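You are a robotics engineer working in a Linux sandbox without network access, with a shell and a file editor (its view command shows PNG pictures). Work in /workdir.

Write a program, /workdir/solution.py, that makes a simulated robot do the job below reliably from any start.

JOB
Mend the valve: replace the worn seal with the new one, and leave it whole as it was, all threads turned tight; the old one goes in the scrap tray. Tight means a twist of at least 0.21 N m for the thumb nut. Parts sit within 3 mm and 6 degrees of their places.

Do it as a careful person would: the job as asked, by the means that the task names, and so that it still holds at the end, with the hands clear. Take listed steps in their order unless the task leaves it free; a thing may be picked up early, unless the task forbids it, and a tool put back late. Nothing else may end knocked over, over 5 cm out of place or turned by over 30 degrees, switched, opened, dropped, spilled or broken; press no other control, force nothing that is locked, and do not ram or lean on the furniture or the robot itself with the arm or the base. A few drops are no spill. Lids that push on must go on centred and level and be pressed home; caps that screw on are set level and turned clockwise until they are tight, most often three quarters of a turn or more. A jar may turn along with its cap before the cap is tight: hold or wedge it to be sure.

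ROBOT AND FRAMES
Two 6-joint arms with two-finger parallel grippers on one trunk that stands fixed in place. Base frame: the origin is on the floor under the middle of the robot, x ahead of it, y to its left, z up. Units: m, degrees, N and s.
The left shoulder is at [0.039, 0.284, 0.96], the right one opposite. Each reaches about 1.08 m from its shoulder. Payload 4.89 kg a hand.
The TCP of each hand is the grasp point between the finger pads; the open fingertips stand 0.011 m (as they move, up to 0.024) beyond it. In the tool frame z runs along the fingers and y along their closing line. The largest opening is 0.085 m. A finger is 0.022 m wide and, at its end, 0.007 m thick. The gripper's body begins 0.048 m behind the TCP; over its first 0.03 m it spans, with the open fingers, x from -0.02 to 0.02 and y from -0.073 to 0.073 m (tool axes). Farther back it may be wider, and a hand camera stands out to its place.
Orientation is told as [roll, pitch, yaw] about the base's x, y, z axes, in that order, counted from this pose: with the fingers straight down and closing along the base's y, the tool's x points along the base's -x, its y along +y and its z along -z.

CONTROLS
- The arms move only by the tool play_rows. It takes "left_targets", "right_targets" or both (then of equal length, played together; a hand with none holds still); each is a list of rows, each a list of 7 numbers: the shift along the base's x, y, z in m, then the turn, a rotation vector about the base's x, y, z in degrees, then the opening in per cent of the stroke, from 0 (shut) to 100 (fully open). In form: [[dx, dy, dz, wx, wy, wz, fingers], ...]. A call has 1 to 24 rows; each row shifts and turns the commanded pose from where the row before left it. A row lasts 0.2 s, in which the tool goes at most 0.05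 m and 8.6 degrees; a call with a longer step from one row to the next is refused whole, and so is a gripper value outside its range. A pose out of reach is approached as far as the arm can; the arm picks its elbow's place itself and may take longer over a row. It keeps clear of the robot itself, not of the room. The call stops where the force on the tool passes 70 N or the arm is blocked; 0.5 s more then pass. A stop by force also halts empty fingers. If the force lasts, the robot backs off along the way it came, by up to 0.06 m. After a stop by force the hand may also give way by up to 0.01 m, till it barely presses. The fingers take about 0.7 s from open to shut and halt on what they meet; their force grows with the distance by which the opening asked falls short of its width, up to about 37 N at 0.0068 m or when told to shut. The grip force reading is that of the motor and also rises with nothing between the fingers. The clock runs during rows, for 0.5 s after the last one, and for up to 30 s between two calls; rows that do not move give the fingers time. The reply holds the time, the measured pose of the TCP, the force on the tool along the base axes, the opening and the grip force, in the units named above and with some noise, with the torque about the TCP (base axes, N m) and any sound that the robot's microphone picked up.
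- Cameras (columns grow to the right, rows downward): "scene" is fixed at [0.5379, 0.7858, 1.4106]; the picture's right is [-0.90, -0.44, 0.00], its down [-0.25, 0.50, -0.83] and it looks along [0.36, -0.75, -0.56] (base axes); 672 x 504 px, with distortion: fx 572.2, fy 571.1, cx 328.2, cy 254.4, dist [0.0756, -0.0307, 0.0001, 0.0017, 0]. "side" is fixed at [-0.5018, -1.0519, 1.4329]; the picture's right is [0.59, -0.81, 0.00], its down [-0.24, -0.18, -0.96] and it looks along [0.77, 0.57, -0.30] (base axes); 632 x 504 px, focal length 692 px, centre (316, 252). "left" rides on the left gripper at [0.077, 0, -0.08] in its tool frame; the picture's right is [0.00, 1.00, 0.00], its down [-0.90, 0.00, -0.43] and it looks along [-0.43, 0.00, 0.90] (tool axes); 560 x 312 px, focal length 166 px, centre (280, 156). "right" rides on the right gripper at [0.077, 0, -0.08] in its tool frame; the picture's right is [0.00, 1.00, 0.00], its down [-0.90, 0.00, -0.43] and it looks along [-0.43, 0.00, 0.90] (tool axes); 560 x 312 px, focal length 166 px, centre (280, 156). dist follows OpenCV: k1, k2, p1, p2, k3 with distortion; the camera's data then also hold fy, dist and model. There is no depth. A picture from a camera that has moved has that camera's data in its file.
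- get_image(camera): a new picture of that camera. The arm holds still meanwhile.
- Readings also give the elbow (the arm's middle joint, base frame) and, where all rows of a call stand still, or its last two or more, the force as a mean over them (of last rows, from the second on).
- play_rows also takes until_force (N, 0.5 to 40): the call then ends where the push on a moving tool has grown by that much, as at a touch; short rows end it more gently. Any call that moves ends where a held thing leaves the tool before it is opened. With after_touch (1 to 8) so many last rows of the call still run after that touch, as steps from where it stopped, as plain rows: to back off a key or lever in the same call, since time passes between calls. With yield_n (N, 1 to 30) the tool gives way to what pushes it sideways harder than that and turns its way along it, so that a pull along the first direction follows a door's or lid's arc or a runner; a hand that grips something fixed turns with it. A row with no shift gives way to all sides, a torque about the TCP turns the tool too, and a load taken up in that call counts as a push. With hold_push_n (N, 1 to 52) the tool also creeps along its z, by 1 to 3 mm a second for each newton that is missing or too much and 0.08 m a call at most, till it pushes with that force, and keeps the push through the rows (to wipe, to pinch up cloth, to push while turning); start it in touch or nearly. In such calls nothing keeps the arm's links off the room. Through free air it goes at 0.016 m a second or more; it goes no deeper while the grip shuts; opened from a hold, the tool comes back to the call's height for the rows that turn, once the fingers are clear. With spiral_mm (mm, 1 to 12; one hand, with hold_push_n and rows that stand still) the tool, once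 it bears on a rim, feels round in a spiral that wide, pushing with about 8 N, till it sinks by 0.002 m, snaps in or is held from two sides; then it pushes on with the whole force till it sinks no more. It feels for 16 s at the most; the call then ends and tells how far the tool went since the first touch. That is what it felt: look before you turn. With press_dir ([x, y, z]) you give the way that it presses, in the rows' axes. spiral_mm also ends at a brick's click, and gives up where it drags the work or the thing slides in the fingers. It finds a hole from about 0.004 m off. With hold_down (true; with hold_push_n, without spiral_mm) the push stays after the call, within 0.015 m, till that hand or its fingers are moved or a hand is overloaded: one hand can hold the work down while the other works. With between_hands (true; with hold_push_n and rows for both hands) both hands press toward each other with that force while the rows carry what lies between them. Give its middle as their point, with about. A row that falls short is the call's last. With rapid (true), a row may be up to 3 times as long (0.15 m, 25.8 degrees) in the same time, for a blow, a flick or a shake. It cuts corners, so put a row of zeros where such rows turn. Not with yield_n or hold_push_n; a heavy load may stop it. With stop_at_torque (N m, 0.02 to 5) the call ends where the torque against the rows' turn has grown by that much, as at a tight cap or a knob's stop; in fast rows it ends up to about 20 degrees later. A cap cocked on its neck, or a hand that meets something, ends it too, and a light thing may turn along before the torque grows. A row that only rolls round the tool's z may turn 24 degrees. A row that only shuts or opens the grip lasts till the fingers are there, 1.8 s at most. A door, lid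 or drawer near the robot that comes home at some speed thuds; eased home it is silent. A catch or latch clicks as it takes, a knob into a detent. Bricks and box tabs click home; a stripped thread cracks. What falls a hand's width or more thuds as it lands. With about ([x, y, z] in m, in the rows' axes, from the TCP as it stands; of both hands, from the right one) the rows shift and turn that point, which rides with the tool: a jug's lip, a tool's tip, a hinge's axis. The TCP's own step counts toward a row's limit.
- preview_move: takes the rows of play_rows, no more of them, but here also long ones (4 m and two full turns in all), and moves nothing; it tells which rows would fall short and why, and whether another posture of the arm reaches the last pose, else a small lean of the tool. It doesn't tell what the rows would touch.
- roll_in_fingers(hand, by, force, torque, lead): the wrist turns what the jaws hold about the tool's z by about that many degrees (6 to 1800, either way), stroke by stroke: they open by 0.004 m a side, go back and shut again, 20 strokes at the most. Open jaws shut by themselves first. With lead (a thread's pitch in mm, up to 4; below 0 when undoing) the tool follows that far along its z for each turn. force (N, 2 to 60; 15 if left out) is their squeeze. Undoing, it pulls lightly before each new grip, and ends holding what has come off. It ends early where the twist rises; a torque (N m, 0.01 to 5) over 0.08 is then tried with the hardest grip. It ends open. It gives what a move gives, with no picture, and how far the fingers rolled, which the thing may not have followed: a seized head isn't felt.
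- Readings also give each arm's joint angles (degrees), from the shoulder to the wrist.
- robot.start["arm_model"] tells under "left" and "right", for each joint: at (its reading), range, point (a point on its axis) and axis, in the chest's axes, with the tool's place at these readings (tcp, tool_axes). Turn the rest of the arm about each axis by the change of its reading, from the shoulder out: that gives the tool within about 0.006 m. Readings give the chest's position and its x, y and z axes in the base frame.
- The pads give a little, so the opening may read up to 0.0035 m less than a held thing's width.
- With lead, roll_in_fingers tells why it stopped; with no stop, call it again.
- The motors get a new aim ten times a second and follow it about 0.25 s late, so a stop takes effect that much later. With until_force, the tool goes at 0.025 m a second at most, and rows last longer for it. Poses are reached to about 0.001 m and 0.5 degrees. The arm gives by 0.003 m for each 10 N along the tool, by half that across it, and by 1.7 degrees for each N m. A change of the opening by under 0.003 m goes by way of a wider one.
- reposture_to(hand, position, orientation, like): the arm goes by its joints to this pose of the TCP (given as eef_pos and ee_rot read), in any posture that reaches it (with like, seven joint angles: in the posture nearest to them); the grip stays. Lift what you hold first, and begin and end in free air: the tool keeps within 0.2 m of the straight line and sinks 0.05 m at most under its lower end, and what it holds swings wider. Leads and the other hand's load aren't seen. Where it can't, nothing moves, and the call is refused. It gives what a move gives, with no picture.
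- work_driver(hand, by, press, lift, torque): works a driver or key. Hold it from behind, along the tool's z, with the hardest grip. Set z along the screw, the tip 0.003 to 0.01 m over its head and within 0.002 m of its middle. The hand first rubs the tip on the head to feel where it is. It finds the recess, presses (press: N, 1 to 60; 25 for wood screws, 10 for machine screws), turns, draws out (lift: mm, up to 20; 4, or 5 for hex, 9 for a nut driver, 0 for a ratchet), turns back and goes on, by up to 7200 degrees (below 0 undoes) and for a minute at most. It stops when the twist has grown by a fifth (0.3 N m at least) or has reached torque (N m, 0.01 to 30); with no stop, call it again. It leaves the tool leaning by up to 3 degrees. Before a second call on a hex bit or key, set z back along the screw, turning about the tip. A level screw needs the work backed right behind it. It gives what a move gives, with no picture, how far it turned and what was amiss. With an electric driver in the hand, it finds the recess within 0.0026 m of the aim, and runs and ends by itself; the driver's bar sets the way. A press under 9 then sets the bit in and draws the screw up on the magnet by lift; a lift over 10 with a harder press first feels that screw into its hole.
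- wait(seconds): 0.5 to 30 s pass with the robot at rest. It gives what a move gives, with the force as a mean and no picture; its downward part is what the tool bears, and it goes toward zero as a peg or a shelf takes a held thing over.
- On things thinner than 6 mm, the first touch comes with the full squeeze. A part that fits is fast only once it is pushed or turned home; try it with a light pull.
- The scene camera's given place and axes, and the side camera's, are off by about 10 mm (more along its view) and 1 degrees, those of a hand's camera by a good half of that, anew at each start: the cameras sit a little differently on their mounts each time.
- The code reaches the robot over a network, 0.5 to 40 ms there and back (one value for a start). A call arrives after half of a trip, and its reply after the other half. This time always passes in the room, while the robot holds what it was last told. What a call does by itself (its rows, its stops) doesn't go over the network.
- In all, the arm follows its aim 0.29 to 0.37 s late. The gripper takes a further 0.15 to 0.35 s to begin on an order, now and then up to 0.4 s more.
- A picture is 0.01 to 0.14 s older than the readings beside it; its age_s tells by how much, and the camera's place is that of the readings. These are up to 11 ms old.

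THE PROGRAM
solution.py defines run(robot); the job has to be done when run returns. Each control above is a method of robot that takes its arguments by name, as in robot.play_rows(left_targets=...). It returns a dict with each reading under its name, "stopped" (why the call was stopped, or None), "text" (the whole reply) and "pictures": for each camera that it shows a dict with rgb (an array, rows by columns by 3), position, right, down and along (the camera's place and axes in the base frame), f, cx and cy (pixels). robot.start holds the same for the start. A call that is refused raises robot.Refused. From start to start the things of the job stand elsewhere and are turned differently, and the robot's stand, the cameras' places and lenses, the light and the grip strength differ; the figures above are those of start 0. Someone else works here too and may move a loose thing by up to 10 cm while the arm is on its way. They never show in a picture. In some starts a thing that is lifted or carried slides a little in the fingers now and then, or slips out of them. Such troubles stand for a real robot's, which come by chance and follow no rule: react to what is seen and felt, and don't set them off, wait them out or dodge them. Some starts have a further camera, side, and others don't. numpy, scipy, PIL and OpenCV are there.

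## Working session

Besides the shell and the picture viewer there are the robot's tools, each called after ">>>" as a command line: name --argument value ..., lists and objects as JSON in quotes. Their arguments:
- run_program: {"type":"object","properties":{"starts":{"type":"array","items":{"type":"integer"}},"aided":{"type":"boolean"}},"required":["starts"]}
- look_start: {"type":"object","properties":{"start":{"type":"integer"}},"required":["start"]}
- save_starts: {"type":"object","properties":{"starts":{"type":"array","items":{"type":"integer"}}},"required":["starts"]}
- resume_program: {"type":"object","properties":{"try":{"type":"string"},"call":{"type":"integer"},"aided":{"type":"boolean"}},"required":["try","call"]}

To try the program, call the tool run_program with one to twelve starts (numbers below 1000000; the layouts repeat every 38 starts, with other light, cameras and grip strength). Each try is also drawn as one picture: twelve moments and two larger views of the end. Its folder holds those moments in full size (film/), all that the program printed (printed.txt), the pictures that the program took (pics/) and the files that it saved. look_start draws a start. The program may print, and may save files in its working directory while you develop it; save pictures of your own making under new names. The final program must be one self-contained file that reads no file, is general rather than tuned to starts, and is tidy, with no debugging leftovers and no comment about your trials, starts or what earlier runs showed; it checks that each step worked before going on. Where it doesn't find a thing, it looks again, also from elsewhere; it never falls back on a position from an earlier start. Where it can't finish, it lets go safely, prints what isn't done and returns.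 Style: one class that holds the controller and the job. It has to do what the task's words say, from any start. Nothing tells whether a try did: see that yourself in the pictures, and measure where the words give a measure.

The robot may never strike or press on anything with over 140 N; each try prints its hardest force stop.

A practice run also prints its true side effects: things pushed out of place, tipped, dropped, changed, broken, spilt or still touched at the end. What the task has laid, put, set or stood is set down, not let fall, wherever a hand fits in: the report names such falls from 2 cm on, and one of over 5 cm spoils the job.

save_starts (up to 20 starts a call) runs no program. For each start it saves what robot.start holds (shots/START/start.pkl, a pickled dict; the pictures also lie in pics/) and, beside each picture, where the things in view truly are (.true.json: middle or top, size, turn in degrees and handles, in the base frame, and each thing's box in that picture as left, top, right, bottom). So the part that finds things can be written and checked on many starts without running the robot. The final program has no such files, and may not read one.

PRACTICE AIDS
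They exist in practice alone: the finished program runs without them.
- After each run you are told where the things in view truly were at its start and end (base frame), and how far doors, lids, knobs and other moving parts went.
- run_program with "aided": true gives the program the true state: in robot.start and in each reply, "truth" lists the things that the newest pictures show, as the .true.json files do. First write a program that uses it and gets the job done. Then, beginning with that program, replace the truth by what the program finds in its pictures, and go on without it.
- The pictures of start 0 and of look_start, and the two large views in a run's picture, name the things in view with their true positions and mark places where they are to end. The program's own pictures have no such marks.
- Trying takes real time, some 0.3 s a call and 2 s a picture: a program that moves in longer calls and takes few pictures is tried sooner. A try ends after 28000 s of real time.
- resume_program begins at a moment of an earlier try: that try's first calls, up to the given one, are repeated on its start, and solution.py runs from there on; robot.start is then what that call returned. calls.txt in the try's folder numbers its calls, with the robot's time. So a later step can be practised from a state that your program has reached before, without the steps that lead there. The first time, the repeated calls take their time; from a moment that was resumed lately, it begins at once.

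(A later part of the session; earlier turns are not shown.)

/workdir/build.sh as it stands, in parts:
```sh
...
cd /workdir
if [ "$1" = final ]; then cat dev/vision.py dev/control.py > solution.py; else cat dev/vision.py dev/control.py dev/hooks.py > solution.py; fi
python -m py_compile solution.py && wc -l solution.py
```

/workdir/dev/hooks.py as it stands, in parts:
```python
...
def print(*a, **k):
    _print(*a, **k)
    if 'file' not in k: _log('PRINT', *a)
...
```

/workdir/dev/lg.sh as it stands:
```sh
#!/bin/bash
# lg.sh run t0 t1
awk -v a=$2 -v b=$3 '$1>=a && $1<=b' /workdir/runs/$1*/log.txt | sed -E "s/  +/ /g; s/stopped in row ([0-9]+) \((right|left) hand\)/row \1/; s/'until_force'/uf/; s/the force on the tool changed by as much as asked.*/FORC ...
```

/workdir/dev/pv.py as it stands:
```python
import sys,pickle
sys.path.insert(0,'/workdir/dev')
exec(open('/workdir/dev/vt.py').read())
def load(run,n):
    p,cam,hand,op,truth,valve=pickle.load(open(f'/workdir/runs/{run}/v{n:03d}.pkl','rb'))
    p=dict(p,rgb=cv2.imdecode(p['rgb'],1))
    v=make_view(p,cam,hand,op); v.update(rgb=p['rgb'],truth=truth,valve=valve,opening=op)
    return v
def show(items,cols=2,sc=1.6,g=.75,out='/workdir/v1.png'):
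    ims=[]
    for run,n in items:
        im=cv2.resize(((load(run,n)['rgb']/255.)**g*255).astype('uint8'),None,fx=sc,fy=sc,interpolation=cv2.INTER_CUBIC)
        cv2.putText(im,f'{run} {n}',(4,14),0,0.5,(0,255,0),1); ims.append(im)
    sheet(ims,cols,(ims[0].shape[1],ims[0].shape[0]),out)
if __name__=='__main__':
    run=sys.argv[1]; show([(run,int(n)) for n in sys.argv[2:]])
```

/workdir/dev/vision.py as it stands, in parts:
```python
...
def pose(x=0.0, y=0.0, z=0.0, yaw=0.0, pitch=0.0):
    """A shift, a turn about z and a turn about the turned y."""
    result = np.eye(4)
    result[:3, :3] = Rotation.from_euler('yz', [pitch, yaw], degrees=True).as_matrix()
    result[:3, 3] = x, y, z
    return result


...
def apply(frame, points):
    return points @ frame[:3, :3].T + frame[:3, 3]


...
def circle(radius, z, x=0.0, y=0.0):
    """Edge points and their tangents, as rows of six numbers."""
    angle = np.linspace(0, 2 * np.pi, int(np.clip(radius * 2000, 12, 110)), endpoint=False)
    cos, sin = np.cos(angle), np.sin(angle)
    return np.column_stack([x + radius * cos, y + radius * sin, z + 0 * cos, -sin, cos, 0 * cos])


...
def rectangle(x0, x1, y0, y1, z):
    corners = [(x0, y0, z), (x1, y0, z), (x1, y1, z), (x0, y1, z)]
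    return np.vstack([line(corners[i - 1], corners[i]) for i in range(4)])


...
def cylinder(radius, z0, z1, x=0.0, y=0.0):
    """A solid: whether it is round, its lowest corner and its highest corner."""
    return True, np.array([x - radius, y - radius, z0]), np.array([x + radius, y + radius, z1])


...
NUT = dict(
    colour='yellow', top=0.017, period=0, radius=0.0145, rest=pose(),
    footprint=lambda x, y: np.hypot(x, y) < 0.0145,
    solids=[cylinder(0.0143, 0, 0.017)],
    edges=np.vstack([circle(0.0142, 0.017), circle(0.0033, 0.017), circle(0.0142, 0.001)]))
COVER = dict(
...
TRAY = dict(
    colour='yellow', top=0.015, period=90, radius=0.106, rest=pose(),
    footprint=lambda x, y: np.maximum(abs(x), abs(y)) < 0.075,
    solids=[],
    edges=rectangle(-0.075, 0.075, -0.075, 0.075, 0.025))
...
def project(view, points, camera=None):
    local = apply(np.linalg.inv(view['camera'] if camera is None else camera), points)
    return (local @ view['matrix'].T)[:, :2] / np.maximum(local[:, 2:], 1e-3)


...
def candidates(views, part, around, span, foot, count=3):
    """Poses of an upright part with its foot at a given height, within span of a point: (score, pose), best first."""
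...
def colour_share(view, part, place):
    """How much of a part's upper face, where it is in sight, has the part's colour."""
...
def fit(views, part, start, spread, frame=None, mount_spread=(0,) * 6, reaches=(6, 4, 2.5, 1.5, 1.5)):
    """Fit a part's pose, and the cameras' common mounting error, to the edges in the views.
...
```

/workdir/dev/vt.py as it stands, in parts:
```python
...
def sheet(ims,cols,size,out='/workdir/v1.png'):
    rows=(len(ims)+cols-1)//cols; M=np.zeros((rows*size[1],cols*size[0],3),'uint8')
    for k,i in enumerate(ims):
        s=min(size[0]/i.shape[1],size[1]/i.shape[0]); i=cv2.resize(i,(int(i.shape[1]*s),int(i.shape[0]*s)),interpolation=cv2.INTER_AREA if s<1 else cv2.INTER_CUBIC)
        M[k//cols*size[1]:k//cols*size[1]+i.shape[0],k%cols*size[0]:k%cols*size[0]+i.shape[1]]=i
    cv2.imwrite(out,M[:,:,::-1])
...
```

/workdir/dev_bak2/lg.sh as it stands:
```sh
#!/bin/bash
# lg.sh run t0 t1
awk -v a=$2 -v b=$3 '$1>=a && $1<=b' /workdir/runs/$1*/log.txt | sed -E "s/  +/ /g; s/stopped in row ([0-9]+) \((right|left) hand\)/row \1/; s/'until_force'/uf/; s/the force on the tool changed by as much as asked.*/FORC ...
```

View /workdir/v1.png

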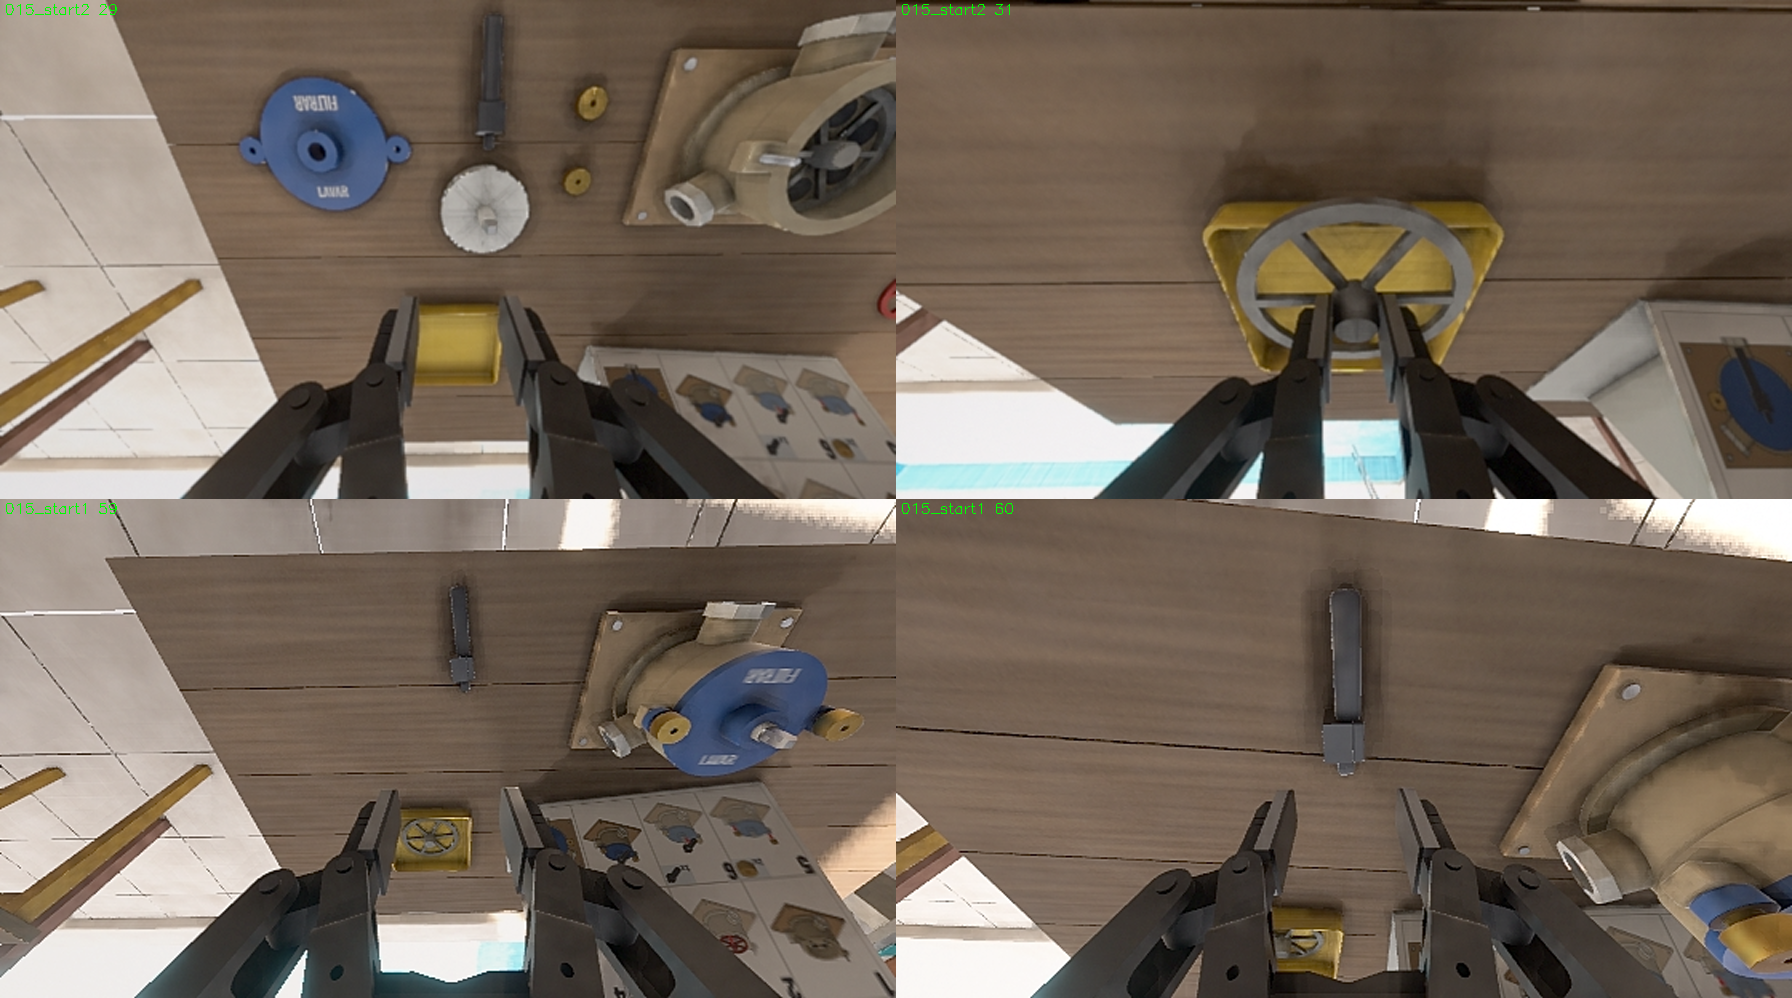

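```bash
cd /workdir; dev/lg.sh 015_start2 568 606 170; echo; dev/lg.sh 015_start1 545 559 170; echo; dev/lg.sh 015_start11 703 716 170
```

```text
 568.1 play 1 r [-41.9 -187. -75.5 -0.3 -0.2 0.3] F[-0.3,-1.1,-0.2] T[-0.02,-0.02,-0.01] op 46.8/0 
 568.1 LOOK 52
 568.1 recognise [-41.9 -186.4 -100.6 0.1 -0.1 0. ] [(0.53,0.9)]
 569.6 play 1 r [-42. -186.9 -75.4 -0.3 -0.2 0.3] F[-0.1,-0.5,0.0] T[0.0,0.01,-0.03] op 26.5/39 
 570.8 play 3 {uf: 20} r [-41.9 -185.9 -66. 0.2 -0. -0.2] F[-1.0,-0.2,-0.4] T[-0.03,-0.05,0.01] op 26.5/39 
 570.8 > insert right nut 
 572.6 play 5 r [-41.7 -186.2 101.9 0.2 -0. -0.2] F[-0.5,-0.2,-0.7] T[-0.03,-0.02,-0.04] op 26.5/39 
 574.7 play 3 r [-0.4 -80.1 102.8 0.2 -0. -0.2] F[0.2,0.0,-0.7] T[0.01,0.0,0.01] op 26.5/39 
 576.4 play 1 r [0.5 -79.3 63.1 -0.3 -0.2 0.3] F[-0.4,0.0,0.0] T[-0.04,0.0,0.0] op 26.5/39 
 576.4 LOOK 53
 576.4 measure_hold right nut held [5.9 0.4 -29.2 -0. -9.2 0. ] [0.64,0.63,(0.62,0.92),0.6,0.59,19] truth [749. -80. 879.] yaw 248 tilt 1 err [7.5 0.8 -5.3]
 577.6 play 2 r [-2. -81.3 55.8 0.2 9.3 0.1] F[-0.1,1.1,-0.1] T[0.0,-0.01,0.03] op 26.5/39 
 578.5 play 1 r [-0.9 -80.8 55.4 -0.2 9.2 -0.2] F[0.2,0.2,-1.3] T[-0.02,0.0,0.01] op 26.5/38 
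 579.7 play 3 {uf: 4} r [-1.2 -79.9 50.8 -0.2 9.2 -0.2] F[0.2,-0.2,-0.2] T[-0.02,0.02,-0.01] op 26.5/39 
 581.2 play 3 {uf: 4} r [-1. -79.8 48.2 0.3 9.4 0.3] F[0.5,0.6,0.5] T[-0.04,-0.03,-0.03] op 26.5/38 STOP row 3: the force on the tool changed by as much as was asked; the
 598.4 play 3 {'hold_push_n': 6,'spiral_mm': 3} r [-10.6 -83. 44.2 0.5 9.1 0.9] F[1.8,-0.9,4.2] T[-0.05,-0.06,0.02] op 26.5/39 ['the right tool went since the first touch
 598.4 > release right nut
 600.0 play 1 r [-10.6 -83. 44.2 0.5 9.1 0.9] F[-0.8,0.9,0.5] T[0.03,0.0,0.0] op 46.7/0 ['heard: thud']
 601.7 play 5 r [-11.4 -83.4 117.6 0.3 9.5 0.8] F[-0.4,0.1,0.0] T[0.0,0.01,0.01] op 46.7/0 
 601.7 LOOK 54
 601.7 recognise None [(0.44,0.0)]
 601.7 recognise [-28.7 -108.8 -100. -0. 0. 0.1] [(0.74,0.91),(0.54,0.46),(0.39,0.55),(0.4,0.49),(0.46,0.45),(0.45,0.0)]
 601.7 spot right nut [-28.7 -108.9 -100. 0. 0. -0. ] truth [720. -107. 752.] yaw 148 tilt 180 err [1.3 -2. -12.2] [0.75]
 601.7 PRINT Trouble: the right nut is not where it was put.
 601.7 > recover 
 601.7 > fasten right nut
 601.7 > pick right nut 
 603.2 play 3 r [-29.7 -108. 0.5 0. 0.1 -0.1] F[0.4,-0.4,-0.2] T[-0.02,-0.02,0.02] op 46.7/0 
 603.2 LOOK 55
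 603.2 recognise [-26.8 -106.6 -99.4 -0.1 -0.1 0. ] [(0.51,0.99)]
 603.2 spot right nut [-26.2 -106.3 -100. 0. 0. -0. ] truth [720. -107. 752.] yaw 148 tilt 180 err [3.8 0.6 -12.2] [0.52]
 604.5 play 3 r [-24.8 -105.9 -16.4 4.7 -2.3 1.1] F[-17.9,-11.2,56.4] T[2.73,-0.66,0.62] op 48.4/6 
 605.6 play 12 {uf: 6} r [-24.2 -105.5 -17.7 6.4 -2.9 1.7] F[-7.1,-5.8,5.1] T[0.32,-0.22,0.26] op 46.2/0 STOP row 3: the force on the tool changed by as much as was asked
 605.6 PRINT Trouble: something is in the way of the right nut.
 605.6 > recover 

 545.1 play 3 r [0.5 -80.5 101.6 0.2 0.1 0.1] F[-0.6,0.7,-1.0] T[-0.06,0.0,0.02] op 26.9/46 
 545.9 play 1 r [-0. -79.5 63.5 -0.2 -0.2 0.1] F[-0.6,-0.3,-1.0] T[0.0,0.01,0.01] op 26.9/46 
 545.9 LOOK 48
 545.9 measure_hold right nut held [2.3 -0. -28.4 -0. -2.8 -0. ] [(0.77,0.92)] truth [750. -130. 877.] yaw 247 tilt 1 err [2.4 0.1 -2.2]
 547.7 play 1 r [-0.3 -79.2 54.9 0.1 2.9 0.1] F[-0.5,-0.8,-2.0] T[0.0,-0.04,0.02] op 26.9/46 
 548.6 play 1 r [-0.6 -80.4 54.6 0.1 2.9 0.1] F[0.0,0.3,-1.1] T[0.04,0.0,-0.02] op 26.9/46 
 549.9 play 3 {uf: 4} r [-0.5 -80.4 50.1 0.1 2.9 0.1] F[0.0,-1.0,2.4] T[-0.01,-0.02,-0.02] op 26.9/46 
 551.0 play 3 {uf: 4} r [-0.6 -80.4 50.1 0.1 2.6 0.1] F[0.6,-0.4,0.4] T[-0.02,-0.02,-0.01] op 26.9/45 STOP row 3: the force on the tool changed by as much as was asked; t
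 555.8 play 3 {'hold_push_n': 6,'spiral_mm': 3} r [0.8 -80. 41.1 0.5 2.3 -0. ] F[-1.1,0.3,-0.8] T[0.01,0.0,-0.01] op 26.9/46 STOP row 3: it sank and bears again,or is hel
 555.8 > release right nut
 557.0 play 1 r [0.8 -80. 41.2 0.5 2.3 -0. ] F[0.3,0.8,0.3] T[0.03,0.01,-0.05] op 46.8/0 
 558.7 play 5 r [-0.1 -79.6 116.6 0.5 2.3 -0. ] F[-0.3,-0.1,0.7] T[-0.03,0.0,0.0] op 46.8/0 
 558.7 LOOK 49
 558.7 recognise [1.4 -79.9 12.5 0.5 -0.7 -0.1] [(0.82,0.9)]
 558.7 spot right nut [1.4 -79.9 12.5 0.5 -0.7 -0. ] truth [750. -130. 855.] yaw 247 tilt 0 err [1.4 -0.2 -2.8] []
 558.7 PRINT Trouble: the right nut is not where it was put.
 558.7 > recover 
 558.7 > fasten right nut
 558.7 LOOK 50
 558.7 recognise [1.5 -79.9 12.4 0.5 -0.8 -0. ] [(0.84,0.9)]
 558.7 spot right nut [1.5 -79.9 12.4 0.5 -0.8 -0. ] truth [750. -130. 855.] yaw 247 tilt 0 err [1.5 -0.3 -2.9] []
 558.7 > screw_down right nut
 546.7 play 5 r [-44.8 -183.1 112. 0.3 -0.4 0.2] F[-0.6,0.5,-0.8] T[-0.01,-0.03,-0.01] op 47.3/0 
 548.0 play 3 r [-44.8 -184.6 -3.9 -0.3 -0.2 -0.3] F[-0.7,0.8,0.0] T[-0.04,0.0,0.01] op 47.3/0 
 548.0 LOOK 46
 548.0 recognise [-44.3 -185. -105.2 0.1 -0.4 -0. ] [(0.56,0.95)]
 548.0 spot right nut [-44.3 -185. -105.2 0.1 -0.4 -0. ] truth [703. -185. 740.] yaw 248 tilt 0 err [3. -0.1 -6. ] []
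 549.3 play 3 r [-45.5 -187.7 -50.6 0.2 -0.3 0.2] F[0.2,-0.8,0.0] T[-0.02,0.0,0.0] op 47.3/0 
 551.2 play 6 {uf: 6} r [-43.8 -183.2 -77.7 0.2 -0.3 0.2] F[-1.4,0.8,-0.2] T[0.0,0.01,0.01] op 47.3/0 
 552.1 play 1 r [-44.7 -184.8 -77.7 0.1 -0.8 -0.3] F[0.4,0.4,2.9] T[-0.05,0.04,0.02] op 47.3/0 
 552.1 LOOK 47
 552.1 recognise [-42.6 -185.2 -103.8 0.1 -0.6 -0. ] [(0.65,0.92)]
 554.4 play 1 r [-45. -185. -75.1 -0. -0.7 -0.3] F[-2.6,-2.8,7.4] T[0.02,0.06,0.01] op 26.9/38 
 555.5 play 2 {uf: 20} r [-44.9 -185.1 -72.4 0.1 -0.2 -0.3] F[-0.6,-0.8,-1.8] T[0.01,0.02,-0.01] op 26.9/38 
 555.5 > insert right nut 
 557.2 play 5 r [-42.4 -186.6 104.3 0.1 -0.2 -0.3] F[-0.3,0.9,0.1] T[-0.01,-0.01,0.02] op 26.9/38 
 558.5 play 3 r [-1.9 -74.5 101.1 -0.3 -0.1 0.1] F[-0.1,0.7,-0.5] T[-0.01,0.01,0.0] op 26.9/37 

 704.0 play 3 {uf: 4} r [-4.6 80.4 51.8 -0.1 0.5 -0.2] F[0.6,1.0,-1.0] T[-0.01,-0.03,-0.02] op 28.8/38 
 705.4 play 3 {uf: 4} r [-2.9 80.4 50.3 -0. 1. 0.3] F[-0.2,0.6,0.2] T[-0.01,-0.03,-0.01] op 28.8/38 STOP row 3: the force on the tool changed by as much as was asked; the
 712.7 play 3 {'hold_push_n': 6,'spiral_mm': 3} r [0.6 80.1 41.9 -0. 1.1 0.4] F[0.1,-0.6,1.5] T[0.02,0.01,-0.04] op 28.7/38 STOP row 3: it sank and bears again,or is held
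 712.7 > release left nut
 714.0 play 1 r [0.6 80.1 41.9 -0. 1.1 0.4] F[-0.6,-0.5,-0.1] T[-0.02,0.01,-0.01] op 47.3/0 
 715.7 play 5 r [-1. 81. 115.6 -0. 1. 0.4] F[0.1,-0.5,-0.3] T[0.0,-0.02,-0.04] op 47.3/0 
 715.7 LOOK 54
 715.7 recognise [1.5 79.3 12. -0. 0.2 0.4] [(0.74,0.89)]
 715.7 spot left nut [1.5 79.3 12. -0. 0.2 -0. ] truth [750. 80. 855.] yaw 262 tilt 0 err [1.5 -0.7 -3.8] []
 715.7 PRINT Trouble: the left nut is not where it was put.
 715.7 > recover 
 715.7 > fasten left nut
 715.7 LOOK 55
 715.7 recognise [1.3 79.4 12.2 -0. 0.1 -0. ] [(0.73,0.89)]
 715.7 spot left nut [1.3 79.4 12.2 -0. 0.1 -0. ] truth [750. 80. 855.] yaw 262 tilt 0 err [1.3 -0.7 -3.6] []
 715.7 > screw_down left nut
```

```bash
cd /workdir && cat > dev/holds.py <<'EOF'
import sys,re,glob; __name__='x'
exec(open('/workdir/dev/pv.py').read())
NAMES={'handle': 'valve handle', 'left nut': 'thumb nut', 'right nut': 'thumb nut', 'cover': 'valve cover', 'rotor': 'valve rotor', 'worn seal': 'worn seal', 'new seal': 'new seal'}
def events(pattern,kind):
    for run in sorted(glob.glob('/workdir/runs/'+pattern)):
        n=0
        for l in open(run+'/log.txt'):
            m=re.search(r'LOOK (\d+)',l)
            if m: n=int(m.group(1))
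            m=re.search(kind+r' (handle|left nut|right nut|cover|rotor|worn seal|new seal) +(.*)',l)
            if m and '>' not in l: yield run.split('/')[-1],n,m.group(1),m.group(2)
if sys.argv[1:]==['h']:
    for run,n,name,rest in events('01[45]_*','measure_hold'):
        m=re.search(r'held \[(.*?)\].*tilt (\S+) err \[(.*?)\]',rest)
        if not m: continue
        h=np.array(m.group(1).split(),float); e=np.array(m.group(3).split(),float)
        print(run[4:],n,name.ljust(9),'est',h[[0,1,2,4,5]],'true',(h[:3]-e).round(1),'tilt',m.group(2))
EOF
python dev/holds.py h | sort -k3,4 -s | sed 's/  */ /g' | cut -c1-110
```

```text
start0 28 cover est [ -0.4 0.1 -34.9 0.1 -0.3] true [ -0.9 0.2 -35.5] tilt 0
start0 52 cover est [ 0.1 0.1 -35.3 -0.2 -0.3] true [ 0. 0.3 -36.2] tilt 0
start1 24 cover est [ -0.4 0. -35.3 0.4 -0.2] true [ 0.3 0.2 -35.9] tilt 0
start1 44 cover est [ 0.2 0. -38.9 0.2 -2.7] true [ 0.3 -0.2 -39.5] tilt 0
start11 24 cover est [ -0.2 -0.3 -34.6 0.3 0.2] true [ 0.2 0.2 -34.6] tilt 0
start11 44 cover est [ 0.4 -0.3 -35.9 0.1 0.2] true [ 0.1 -0.4 -35.3] tilt 0
start2 24 cover est [ -1. 0.2 -34.3 0.1 -0.1] true [ -0.8 -0.5 -35.8] tilt 0
start2 49 cover est [ 0.9 -0. -33.9 -0.1 0.4] true [ 1.3 0.1 -35.3] tilt 0
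start32 24 cover est [ -1. 0.2 -35.4 0.2 -0.3] true [ -0.4 -0.1 -36.2] tilt 0
start32 44 cover est [ 0.1 0.2 -34.8 -0.1 -0.1] true [ -0.1 -0.3 -35.7] tilt 0
start4 24 cover est [ -0.4 0.2 -35.5 0. -0. ] true [ -0.9 -0.2 -36.6] tilt 0
start4 44 cover est [ 0.4 0. -35. 0. 0.5] true [ 0. -0.2 -35.4] tilt 0
start5 24 cover est [ -0.6 0.2 -34.5 -0.7 0. ] true [ -0.7 0.4 -35.7] tilt 0
start5 47 cover est [ 0.9 0.2 -33.8 -0.6 -0.1] true [ 0.5 -0.1 -34. ] tilt 0
start0 16 handle est [ 0.9 0.1 -26.1 0.1 0.1] true [ 1.5 -0.2 -24.3] tilt 9
start0 68 handle est [ 1.2 0.1 -28. -0.8 0.1] true [ 2.2 0.3 -27.1] tilt 2
start1 15 handle est [ -0.2 -0.1 -26.5 1. 0. ] true [ 0.4 -0.5 -24.4] tilt 7
start1 62 handle est [ -1.2 1.2 -24.5 1.3 -0.2] true [-38.3 8.8 16.3] tilt 90
start1 63 handle est [ -1.4 1.3 -24.9 2.2 -0.1] true [-25.1 -12.8 16.4] tilt 90
start1 64 handle est [ -1.5 1.3 -25.1 2.9 -0.1] true [-28. -12.7 16. ] tilt 90
start11 15 handle est [ -0.5 -0.2 -26.5 1.3 0.1] true [ -0.3 0. -23.7] tilt 6
start11 59 handle est [ -0.1 -0.6 -27. -0.9 0.3] true [ 0.1 -0.3 -26.2] tilt 2
start2 15 handle est [ -0.6 0. -26.3 2.1 0. ] true [ 1.3 0.3 -25.1] tilt 6
start3 15 handle est [ 1.4 -0.1 -29.8 14.6 0.1] true [ -1.8 0.1 -27.7] tilt 7
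start32 15 handle est [ -0.3 0.2 -26.4 0.7 0.1] true [ 0.6 -0.3 -24.6] tilt 6
start32 58 handle est [ 0.5 0. -26.6 -0.5 0. ] true [ 2.1 -0.7 -25.6] tilt 2
start4 15 handle est [ 0.2 0.2 -26.4 0.8 -0. ] true [ 0.3 0. -23.3] tilt 7
start4 58 handle est [ 0.3 -0.1 -25.9 -0.9 -0. ] true [ 1.1 -0.3 -25.6] tilt 2
start5 15 handle est [ -0. 0.5 -26.4 0.7 -0.2] true [ 0.3 0.7 -23.5] tilt 7
start5 70 handle est [ -0.5 0.4 -26.4 -0.6 -0. ] true [ -0.1 -0.3 -25.5] tilt 2
start6 15 handle est [ -1.3 -1. -27.7 14.7 0.4] true [ -1.1 0.3 -28.8] tilt 6
start0 24 left nut est [ 0.5 0.1 -27.3 -0.8 -0. ] true [ -0.4 -0.3 -26.9] tilt 0
start0 62 left nut est [ 0.8 0.2 -28. -1.2 0. ] true [ 0. -0.5 -27.6] tilt 1
start1 21 left nut est [ 0.2 0.1 -27.2 -0.4 0. ] true [ 1. 0.3 -28.2] tilt 0
start1 54 left nut est [ 1.2 -0.1 -28.3 -1.4 0. ] true [ -0.4 -0.4 -26.9] tilt 0
start11 21 left nut est [ 0.4 -0.2 -27. -1.1 -0. ] true [ -0.1 -0.2 -26.8] tilt 0
start11 53 left nut est [ 3.9 -0.3 -29.9 -0.7 -0. ] true [ -0.7 -0.7 -26.5] tilt 1
start2 21 left nut est [ 4.3 0.3 -30.7 -1.2 0. ] true [ -0.4 -0.3 -27.9] tilt 1
start32 21 left nut est [ -0.2 0.1 -26.8 -1. -0. ] true [ 0.2 -0.1 -27.5] tilt 0
start32 53 left nut est [ 0.2 0.1 -27. -1.5 0. ] true [ -0.6 -0.4 -27. ] tilt 1
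start4 21 left nut est [ 6.6 0.2 -30.4 -13. 0. ] true [ 0. -0.1 -26. ] tilt 0
start4 53 left nut est [ 0.8 -0.2 -25.9 -3.7 0. ] true [ -2.1 0. -24. ] tilt 0
start5 21 left nut est [ 6. 0.1 -29.6 -13.1 -0. ] true [ 0.5 0.3 -25.7] tilt 0
start5 64 left nut est [ 4.9 0.1 -29.9 8.6 0. ] true [ 1.3 0. -26.2] tilt 1
start0 40 new seal est [ -0.1 0. -30.3 -0.7 0.2] true [ 0.1 -0.4 -30.3] tilt 0
start1 36 new seal est [ 0.5 0.3 -30.2 -0.5 0. ] true [ 1.4 0.1 -30.6] tilt 0
start11 36 new seal est [ -0.6 0.1 -29.9 -0.4 0.5] true [ 0.3 0.1 -30. ] tilt 0
start2 41 new seal est [ -0.7 0. -29.1 -0.5 -0.1] true [ 0.6 -0.2 -29.7] tilt 0
start32 36 new seal est [ -3.2 0.9 -31.7 15.2 -0.4] true [ -3.8 -0.3 -32.4] tilt 0
start4 36 new seal est [ 0.6 -0. -30.5 -1.2 0.7] true [ 0.8 -0. -30.4] tilt 0
start5 39 new seal est [ -2.7 -0.3 -32.1 14.7 -0. ] true [ -3.7 0.6 -30.9] tilt 0
start0 20 right nut est [ 0.6 0. -27. -0.9 -0. ] true [ 0.2 -0.4 -26.9] tilt 1
start0 56 right nut est [ 1.1 0. -27.4 -0.9 -0. ] true [ -0.2 0.5 -26.8] tilt 0
start1 18 right nut est [ -0.4 -0. -27.1 -0.2 0. ] true [ 0.1 0.2 -27.7] tilt 0
start1 48 right nut est [ 2.3 -0. -28.4 -2.8 -0. ] true [ -0.1 -0.1 -26.2] tilt 1
start11 18 right nut est [ 7.4 -0.2 -33.3 -9.3 -0. ] true [ -0.7 -0.2 -26.6] tilt 0
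start11 48 right nut est [ -2.9 -0.2 -24.5 -0.2 0. ] true [ -3.6 0.1 -24.2] tilt 1
start2 18 right nut est [ 4.3 0.3 -30.4 -1. 0. ] true [ 0. 0.1 -27.6] tilt 1
start2 53 right nut est [ 5.9 0.4 -29.2 -9.2 0. ] true [ -1.6 -0.4 -23.9] tilt 1
start3 18 right nut est [ -0.1 -0.1 -26.1 -1.3 0. ] true [ -0.4 0. -26. ] tilt 0
start32 18 right nut est [ 0. 0.2 -26.7 -0.7 -0. ] true [ -0.1 0. -27.1] tilt 0
start32 48 right nut est [ 0.6 0.1 -26.4 -1.3 -0. ] true [ 0.7 -0.5 -26.6] tilt 0
start4 18 right nut est [ -2.6 0.2 -23.6 -3.2 -0. ] true [ 0.2 -0.3 -27.4] tilt 0
start4 48 right nut est [ 5.3 0.1 -32.6 -12.2 0. ] true [ 1.1 -0.7 -31.2] tilt 1
start5 18 right nut est [ 6.3 0.2 -30.6 -13.2 -0. ] true [ -0.2 0. -26.9] tilt 0
start5 51 right nut est [ 4.3 -0.1 -30.4 -12.1 0. ] true [ -3.5 0.1 -24.4] tilt 1
start5 52 right nut est [ 4.3 0. -30.4 -10.5 0. ] true [ -0.6 0. -27. ] tilt 13
start6 18 right nut est [ 8.8 -0.3 -33.6 -8.3 -0. ] true [ -1.1 0. -29.2] tilt 0
start0 32 rotor est [ -1.7 -0. -82.2 0.3 0. ] true [ -1.9 -0.3 -82.4] tilt 0
start0 48 rotor est [ 0.7 0.3 -84. -0.5 0. ] true [ 0.3 0.2 -83.3] tilt 0
start1 27 rotor est [ -0.1 0. -85.6 0.3 -0. ] true [ -1.7 0. -84.3] tilt 0
start1 40 rotor est [ 0.5 0.3 -83.9 -0.3 0. ] true [ 0.8 -0.4 -84.4] tilt 0
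start11 27 rotor est [ -0.3 -0.2 -84.3 1.3 0. ] true [ -2.1 -0.4 -84.3] tilt 1
start11 40 rotor est [ -0.1 -0.4 -83.7 -0.9 0. ] true [ -0.4 0.2 -83.1] tilt 0
start2 27 rotor est [ -0.8 0.2 -83.4 -0.3 -0. ] true [ -1.5 0.4 -83. ] tilt 0
start2 45 rotor est [ 0.2 0.2 -84. -1.1 0. ] true [ -0.4 0.1 -84.9] tilt 0
start32 27 rotor est [ 0.1 0.2 -84.4 1.7 -0. ] true [ -0.7 -0.4 -84.5] tilt 0
start32 40 rotor est [ 0.3 0.1 -83.9 -0.4 0. ] true [ -0.3 0.3 -83.8] tilt 0
start4 27 rotor est [ -0.6 -0. -83. -0.6 0. ] true [ -1. -0.1 -84.3] tilt 1
start4 40 rotor est [ -0.3 -0. -83.1 -0. 0. ] true [ -0.1 -0.3 -83.7] tilt 0
start5 27 rotor est [ -1.9 -0.2 -83.1 0.4 -0. ] true [ -0.7 -0.5 -83.9] tilt 0
start5 43 rotor est [ 0.6 -0. -83.7 -0.3 0. ] true [ 0.8 -0.3 -84.1] tilt 0
start0 36 worn seal est [ -5.2 0.2 -33. 25.2 -0. ] true [ -5.9 0.2 -33.4] tilt 0
start1 31 worn seal est [ -6. -0.2 -32.5 23.9 -1. ] true [ -6.7 0. -34.2] tilt 1
start11 31 worn seal est [ -4.3 -0.2 -32.3 25.2 -0.2] true [ -4.9 -0.6 -33.1] tilt 1
start2 31 worn seal est [ -3.4 0.1 -32. 15. 0.7] true [ -3. -0.2 -32.6] tilt 0
start2 36 worn seal est [ -6.2 0.1 -32.5 25.1 -0.1] true [ -5.3 -0.1 -33.1] tilt 0
start32 31 worn seal est [ -8. 0.2 -32.9 35. 0.4] true [ -7.4 0. -33.2] tilt 0
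start4 31 worn seal est [ -3.1 0.2 -32. 15.2 -0.3] true [ -2.3 0.3 -32.1] tilt 0
start5 31 worn seal est [ -5.3 0.2 -32.2 24.9 -0.2] true [ -4.5 -0.6 -33.2] tilt 0
```

```bash
cd /workdir && cat > dev/t7.py <<'EOF'
import sys; sys.argv=['x']
exec(open('/workdir/dev/holds.py').read())
def true_nut(v,near):
    c=[t for t in v['truth'] if t['name']=='thumb nut']
    t=min(c,key=lambda t:np.linalg.norm(np.array(t['centre'])-near))
    return pose(*t['centre'][:2],t['foot_top_z'][0]),t
ims=[]
for run,n in [('015_start2',53),('015_start4',21),('015_start5',21),('015_start6',18),('015_start11',18),('015_start1',21),('015_start11',46),('015_start11',54),('015_start1',49),('015_start5',60),('015_start2',52),('015_start32',46)]:
    v=load(run,n); P,t=true_nut(v,v['hand'][:3,3]-[0,0,.03])
    sc=7
    im=cv2.resize(((v['rgb']/255.)**.75*255).astype('uint8'),None,fx=sc,fy=sc,interpolation=cv2.INTER_CUBIC)
    px=project(v,apply(P,NUT['edges'][:,:3]))
    for a in px: cv2.circle(im,tuple(np.round(((a+.5)*sc-.5)*4).astype(int).tolist()),5,(0,255,0),-1,cv2.LINE_AA,2)
    lo=np.maximum(px.min(0)-8,0).astype(int)*sc; hi=(px.max(0)+8).astype(int)*sc
    ims.append(im[lo[1]:hi[1],lo[0]:hi[0]])
print(t)
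sheet(ims,4,(400,420))
EOF
python dev/t7.py
```

```text
{'name': 'thumb nut', 'centre': [0.761, -0.285, 0.748], 'size': [0.029, 0.029, 0.017], 'yaw': 158.0, 'tilt': 0, 'foot_top_z': [0.74, 0.757]}
```

View /workdir/v1.png

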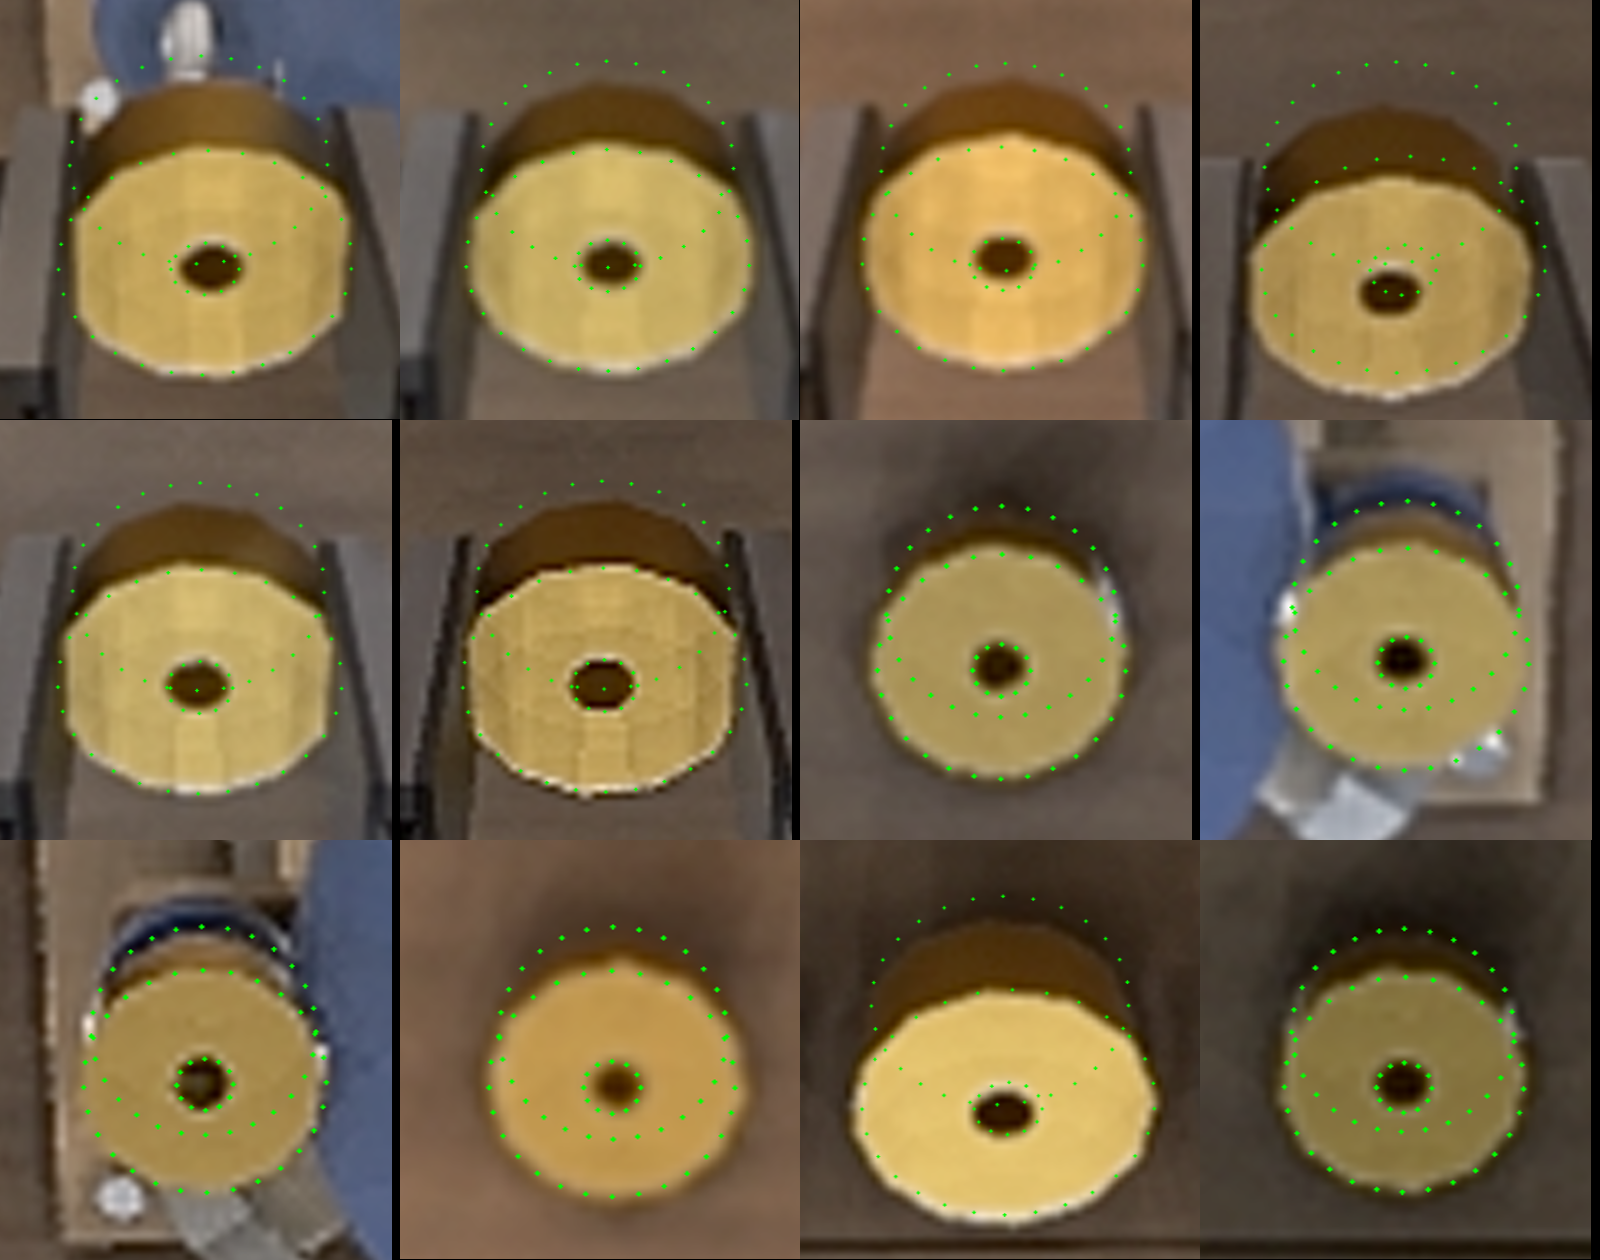

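```bash
cd /workdir && cat > dev/t8.py <<'EOF'
import sys; sys.argv=['x']
exec(open('/workdir/dev/holds.py').read())
def true_nut(v,near):
    c=[t for t in v['truth'] or [] if t['name']=='thumb nut']
    if not c: return None,None
    t=min(c,key=lambda t:np.linalg.norm(np.array(t['centre'])-near))
    return pose(*t['centre'][:2],t['foot_top_z'][0]),t
data=[]
for kind in ('measure_hold','spot'):
  for run,n,name,rest in events('015_*',kind):
    if 'nut' not in name: continue
    v=load(run,n); P,t=true_nut(v,v['hand'][:3,3]-[0,0,.03])
    if P is None or t['tilt']>1 or np.linalg.norm((P-v['hand'])[:2,3])>.02: continue
    data.append((kind,run,n,v,P))
print(len(data))
def model(r1,r2,z3,r3):
    return dict(NUT,solids=[cylinder(r1,z3,.017)],edges=np.vstack([circle(r1,.017),circle(r2,.017),circle(r3,z3)]))
if __name__=='x':
  for args in [(.0142,.0033,.001,.0142),(.0142,.003,.005,.0142),(.014,.0028,.004,.014),(.014,.0028,.005,.014),(.014,.0028,.006,.014),(.0138,.0028,.005,.0138),(.014,.0026,.005,.014),(.014,.003,.005,.014)]:
    M=model(*args); out=''
    for kind in ('measure_hold','spot'):
        R=[]
        for k,run,n,v,P in data:
            if k!=kind: continue
            pl,_,s=fit([v],M,P,(.004,.004,.004,.7,4 if kind[0]=='m' else .7,0),reaches=(3,2,1.5,1.5))
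            R.append([*six(np.linalg.inv(P)@pl)[[0,2,4]],s])
        R=np.array(R); out+=f' | {R.mean(0)} sd {R.std(0)}'
    print(args,out)
EOF
python dev/t8.py
```

```text
101
(0.0142, 0.0033, 0.001, 0.0142)  | [-0.09  0.6  -0.99  0.64] sd [0.64 0.65 0.68 0.08] | [-0.45  0.78 -0.06  0.74] sd [0.56 1.17 0.06 0.07]
(0.0142, 0.003, 0.005, 0.0142)  | [ 0.86 -0.12 -1.84  0.86] sd [0.56 0.44 0.77 0.06] | [-0.57  0.92 -0.05  0.82] sd [0.54 1.15 0.05 0.07]
(0.014, 0.0028, 0.004, 0.014)  | [ 0.98  0.11 -2.91  0.82] sd [0.53 0.41 0.77 0.04] | [-0.8   1.8  -0.1   0.82] sd [0.59 1.02 0.06 0.07]
(0.014, 0.0028, 0.005, 0.014)  | [ 0.2   0.76 -2.24  0.87] sd [0.51 0.42 0.71 0.03] | [-1.02  2.04 -0.07  0.83] sd [0.65 1.03 0.05 0.07]
(0.014, 0.0028, 0.006, 0.014)  | [-0.81  1.6  -1.43  0.9 ] sd [0.43 0.45 0.67 0.03] | [-1.19  2.32 -0.04  0.83] sd [0.77 0.99 0.05 0.06]
(0.0138, 0.0028, 0.005, 0.0138)  | [-0.45  1.61 -2.61  0.87] sd [0.61 0.43 0.72 0.04] | [-1.3   2.82 -0.07  0.8 ] sd [0.83 0.96 0.05 0.08]
(0.014, 0.0026, 0.005, 0.014)  | [ 0.16  0.82 -2.27  0.85] sd [0.51 0.42 0.73 0.03] | [-1.09  2.22 -0.07  0.84] sd [0.7  1.04 0.06 0.05]
(0.014, 0.003, 0.005, 0.014)  | [ 0.26  0.67 -2.23  0.85] sd [0.53 0.41 0.75 0.06] | [-0.95  1.89 -0.06  0.81] sd [0.65 1.05 0.05 0.08]
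```

```bash
cd /workdir && cat > dev/t9.py <<'EOF'
src=open('/workdir/dev/t8.py').read().split("if __name__=='x':")[0]
exec(src)
rng=np.random.default_rng(0)
for args in [(.0142,.0029,.006,.0142),(.0143,.0029,.006,.0143),(.0144,.0029,.006,.0144),(.0143,.0029,.0065,.0143),(.0143,.0029,.0065,.014)]:
    M=model(*args); out=''
    for kind in ('measure_hold','spot'):
        R=[]
        for k,run,n,v,P in data:
            if k!=kind: continue
            pl,_,s=fit([v],M,P@pose(*rng.normal(0,[.001,.0003,.001])),(.004,.004,.003,.7,4 if kind[0]=='m' else .7,0))
            R.append([*six(np.linalg.inv(P)@pl)[[0,2,4]],s])
        R=np.array(R); out+=f' | {R.mean(0)} sd {R.std(0)} min {R[:,3].min():.2f}'
    print(args,out)
EOF
python dev/t9.py
```

```text
101
(0.0142, 0.0029, 0.006, 0.0142)  | [-0.24  0.82 -1.02  0.9 ] sd [0.52 0.52 0.72 0.04] min 0.79 | [-0.55  0.82 -0.03  0.83] sd [0.61 0.96 0.06 0.07] min 0.65
(0.0143, 0.0029, 0.006, 0.0143)  | [ 0.16  0.32 -0.91  0.9 ] sd [0.54 0.5  0.79 0.03] min 0.81 | [-0.37  0.44 -0.02  0.83] sd [0.56 1.05 0.06 0.06] min 0.72
(0.0144, 0.0029, 0.006, 0.0144)  | [ 0.31  0.07 -0.62  0.91] sd [0.54 0.49 0.7  0.03] min 0.82 | [-0.26  0.14 -0.    0.84] sd [0.54 1.01 0.05 0.06] min 0.72
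(0.0143, 0.0029, 0.0065, 0.0143)  | [-0.42  0.82 -0.46  0.9 ] sd [0.5  0.47 0.63 0.03] min 0.79 | [-0.44  0.62 -0.01  0.83] sd [0.53 0.93 0.06 0.06] min 0.69
(0.0143, 0.0029, 0.0065, 0.014)  | [-1.13  1.42  0.08  0.89] sd [0.55 0.48 0.65 0.03] min 0.80 | [-0.33  0.43 -0.02  0.82] sd [0.51 0.96 0.07 0.05] min 0.67
```

```bash
cd /workdir && python - <<'EOF'
import re
s=open('dev/vision.py').read()
s=s.replace("""    solids=[cylinder(0.0143, 0, 0.017)],
    edges=np.vstack([circle(0.0142, 0.017), circle(0.0033, 0.017), circle(0.0142, 0.001)]))""","""    solids=[cylinder(0.0144, 0.006, 0.017)],
    edges=np.vstack([circle(0.0144, 0.017), circle(0.0029, 0.017), circle(0.0144, 0.006)]))""")
open('dev/vision.py','w').write(s)
EOF
cat > dev/t10.py <<'EOF'
import sys; sys.argv=['x']
exec(open('/workdir/dev/holds.py').read())
ims=[]
for run,n,name,rest in events('015_*','measure_hold'):
    if name!='worn seal': continue
    for k in (n-2,n):
        v=load(run,k); t=[t for t in v['truth'] if t['name']=='scrap tray'][0]
        c=t.get('top') or t['centre']; P=pose(c[0],c[1],.74)
        cs=candidates([v],TRAY,P[:3,3]+[.03,.02,0],.15,.74,3)
        out=[]
        for sc,g in cs:
            pl,_,s=fit([v],TRAY,g,(0.004, 0.004, 0.0015, 0.7, 0.7, 5))
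            out.append((round(float(sc),2),six(g)[:2]-six(P)[:2],(six(pl)-six(P))[[0,1,5]].round(1),round(s,2),round(float(colour_share(v,TRAY,pl)),2)))
        print(run,k,*out[0])
        sc=4
        im=cv2.resize(((v['rgb']/255.)**.75*255).astype('uint8'),None,fx=sc,fy=sc,interpolation=cv2.INTER_CUBIC)
        px=project(v,apply(P,np.vstack([TRAY['edges'],rectangle(-.075,.075,-.075,.075,0)])[:,:3]))
        for a in px: cv2.circle(im,tuple(np.round(((a+.5)*sc-.5)*4).astype(int).tolist()),4,(0,255,0),-1,cv2.LINE_AA,2)
        lo=np.maximum(px.min(0)-8,0).astype(int)*sc; hi=(px.max(0)+8).astype(int)*sc
        ims.append(im[lo[1]:hi[1],lo[0]:hi[0]])
sheet(ims[:8],2,(700,380))
EOF
python dev/t10.py
```

```text
015_start1 29 0.69 [14.1  4.1] [ 6.5  3.7 -9.6] 0.6 0.99
015_start1 31 0.47 [-9.75 -6.5 ] [-9.3 -6.5 -9.3] 0.35 0.67
015_start11 29 0.71 [8.8 4.1] [ 9.7  7.1 -9. ] 0.35 0.97
015_start11 31 0.5 [-15.05  -1.2 ] [-15.1  -0.6 -14.4] 0.35 0.68
015_start2 29 0.69 [14.1   6.75] [ 5.6  1.7 -2.7] 0.73 1.0
015_start2 31 0.38 [-17.7 -11.8] [-15.4 -12.6  -3.5] 0.27 0.48
015_start2 34 0.51 [-20.35 -17.1 ] [-27.1 -11.   -1.8] 0.48 0.95
015_start2 36 0.48 [-4.45 -9.15] [-4.5 -8.6 -4.5] 0.26 0.69
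015_start32 29 0.71 [11.45  6.75] [ 2.9  4.8 -3.1] 0.69 1.0
015_start32 31 0.53 [-9.75 12.05] [-11.6  12.4   4.1] 0.3 0.73
015_start4 29 0.71 [14.1 -1.2] [ 0.  -1.1 -0. ] 0.91 1.0
015_start4 31 0.43 [-23.    4.1] [-22.2   5.7  16.9] 0.21 0.58
015_start5 29 0.87 [-4.45 -9.15] [-8.4 -8.8  7.4] 0.53 1.0
015_start5 31 0.51 [-7.1 -6.5] [-6.8 -1.  -0.1] 0.66 0.67
```

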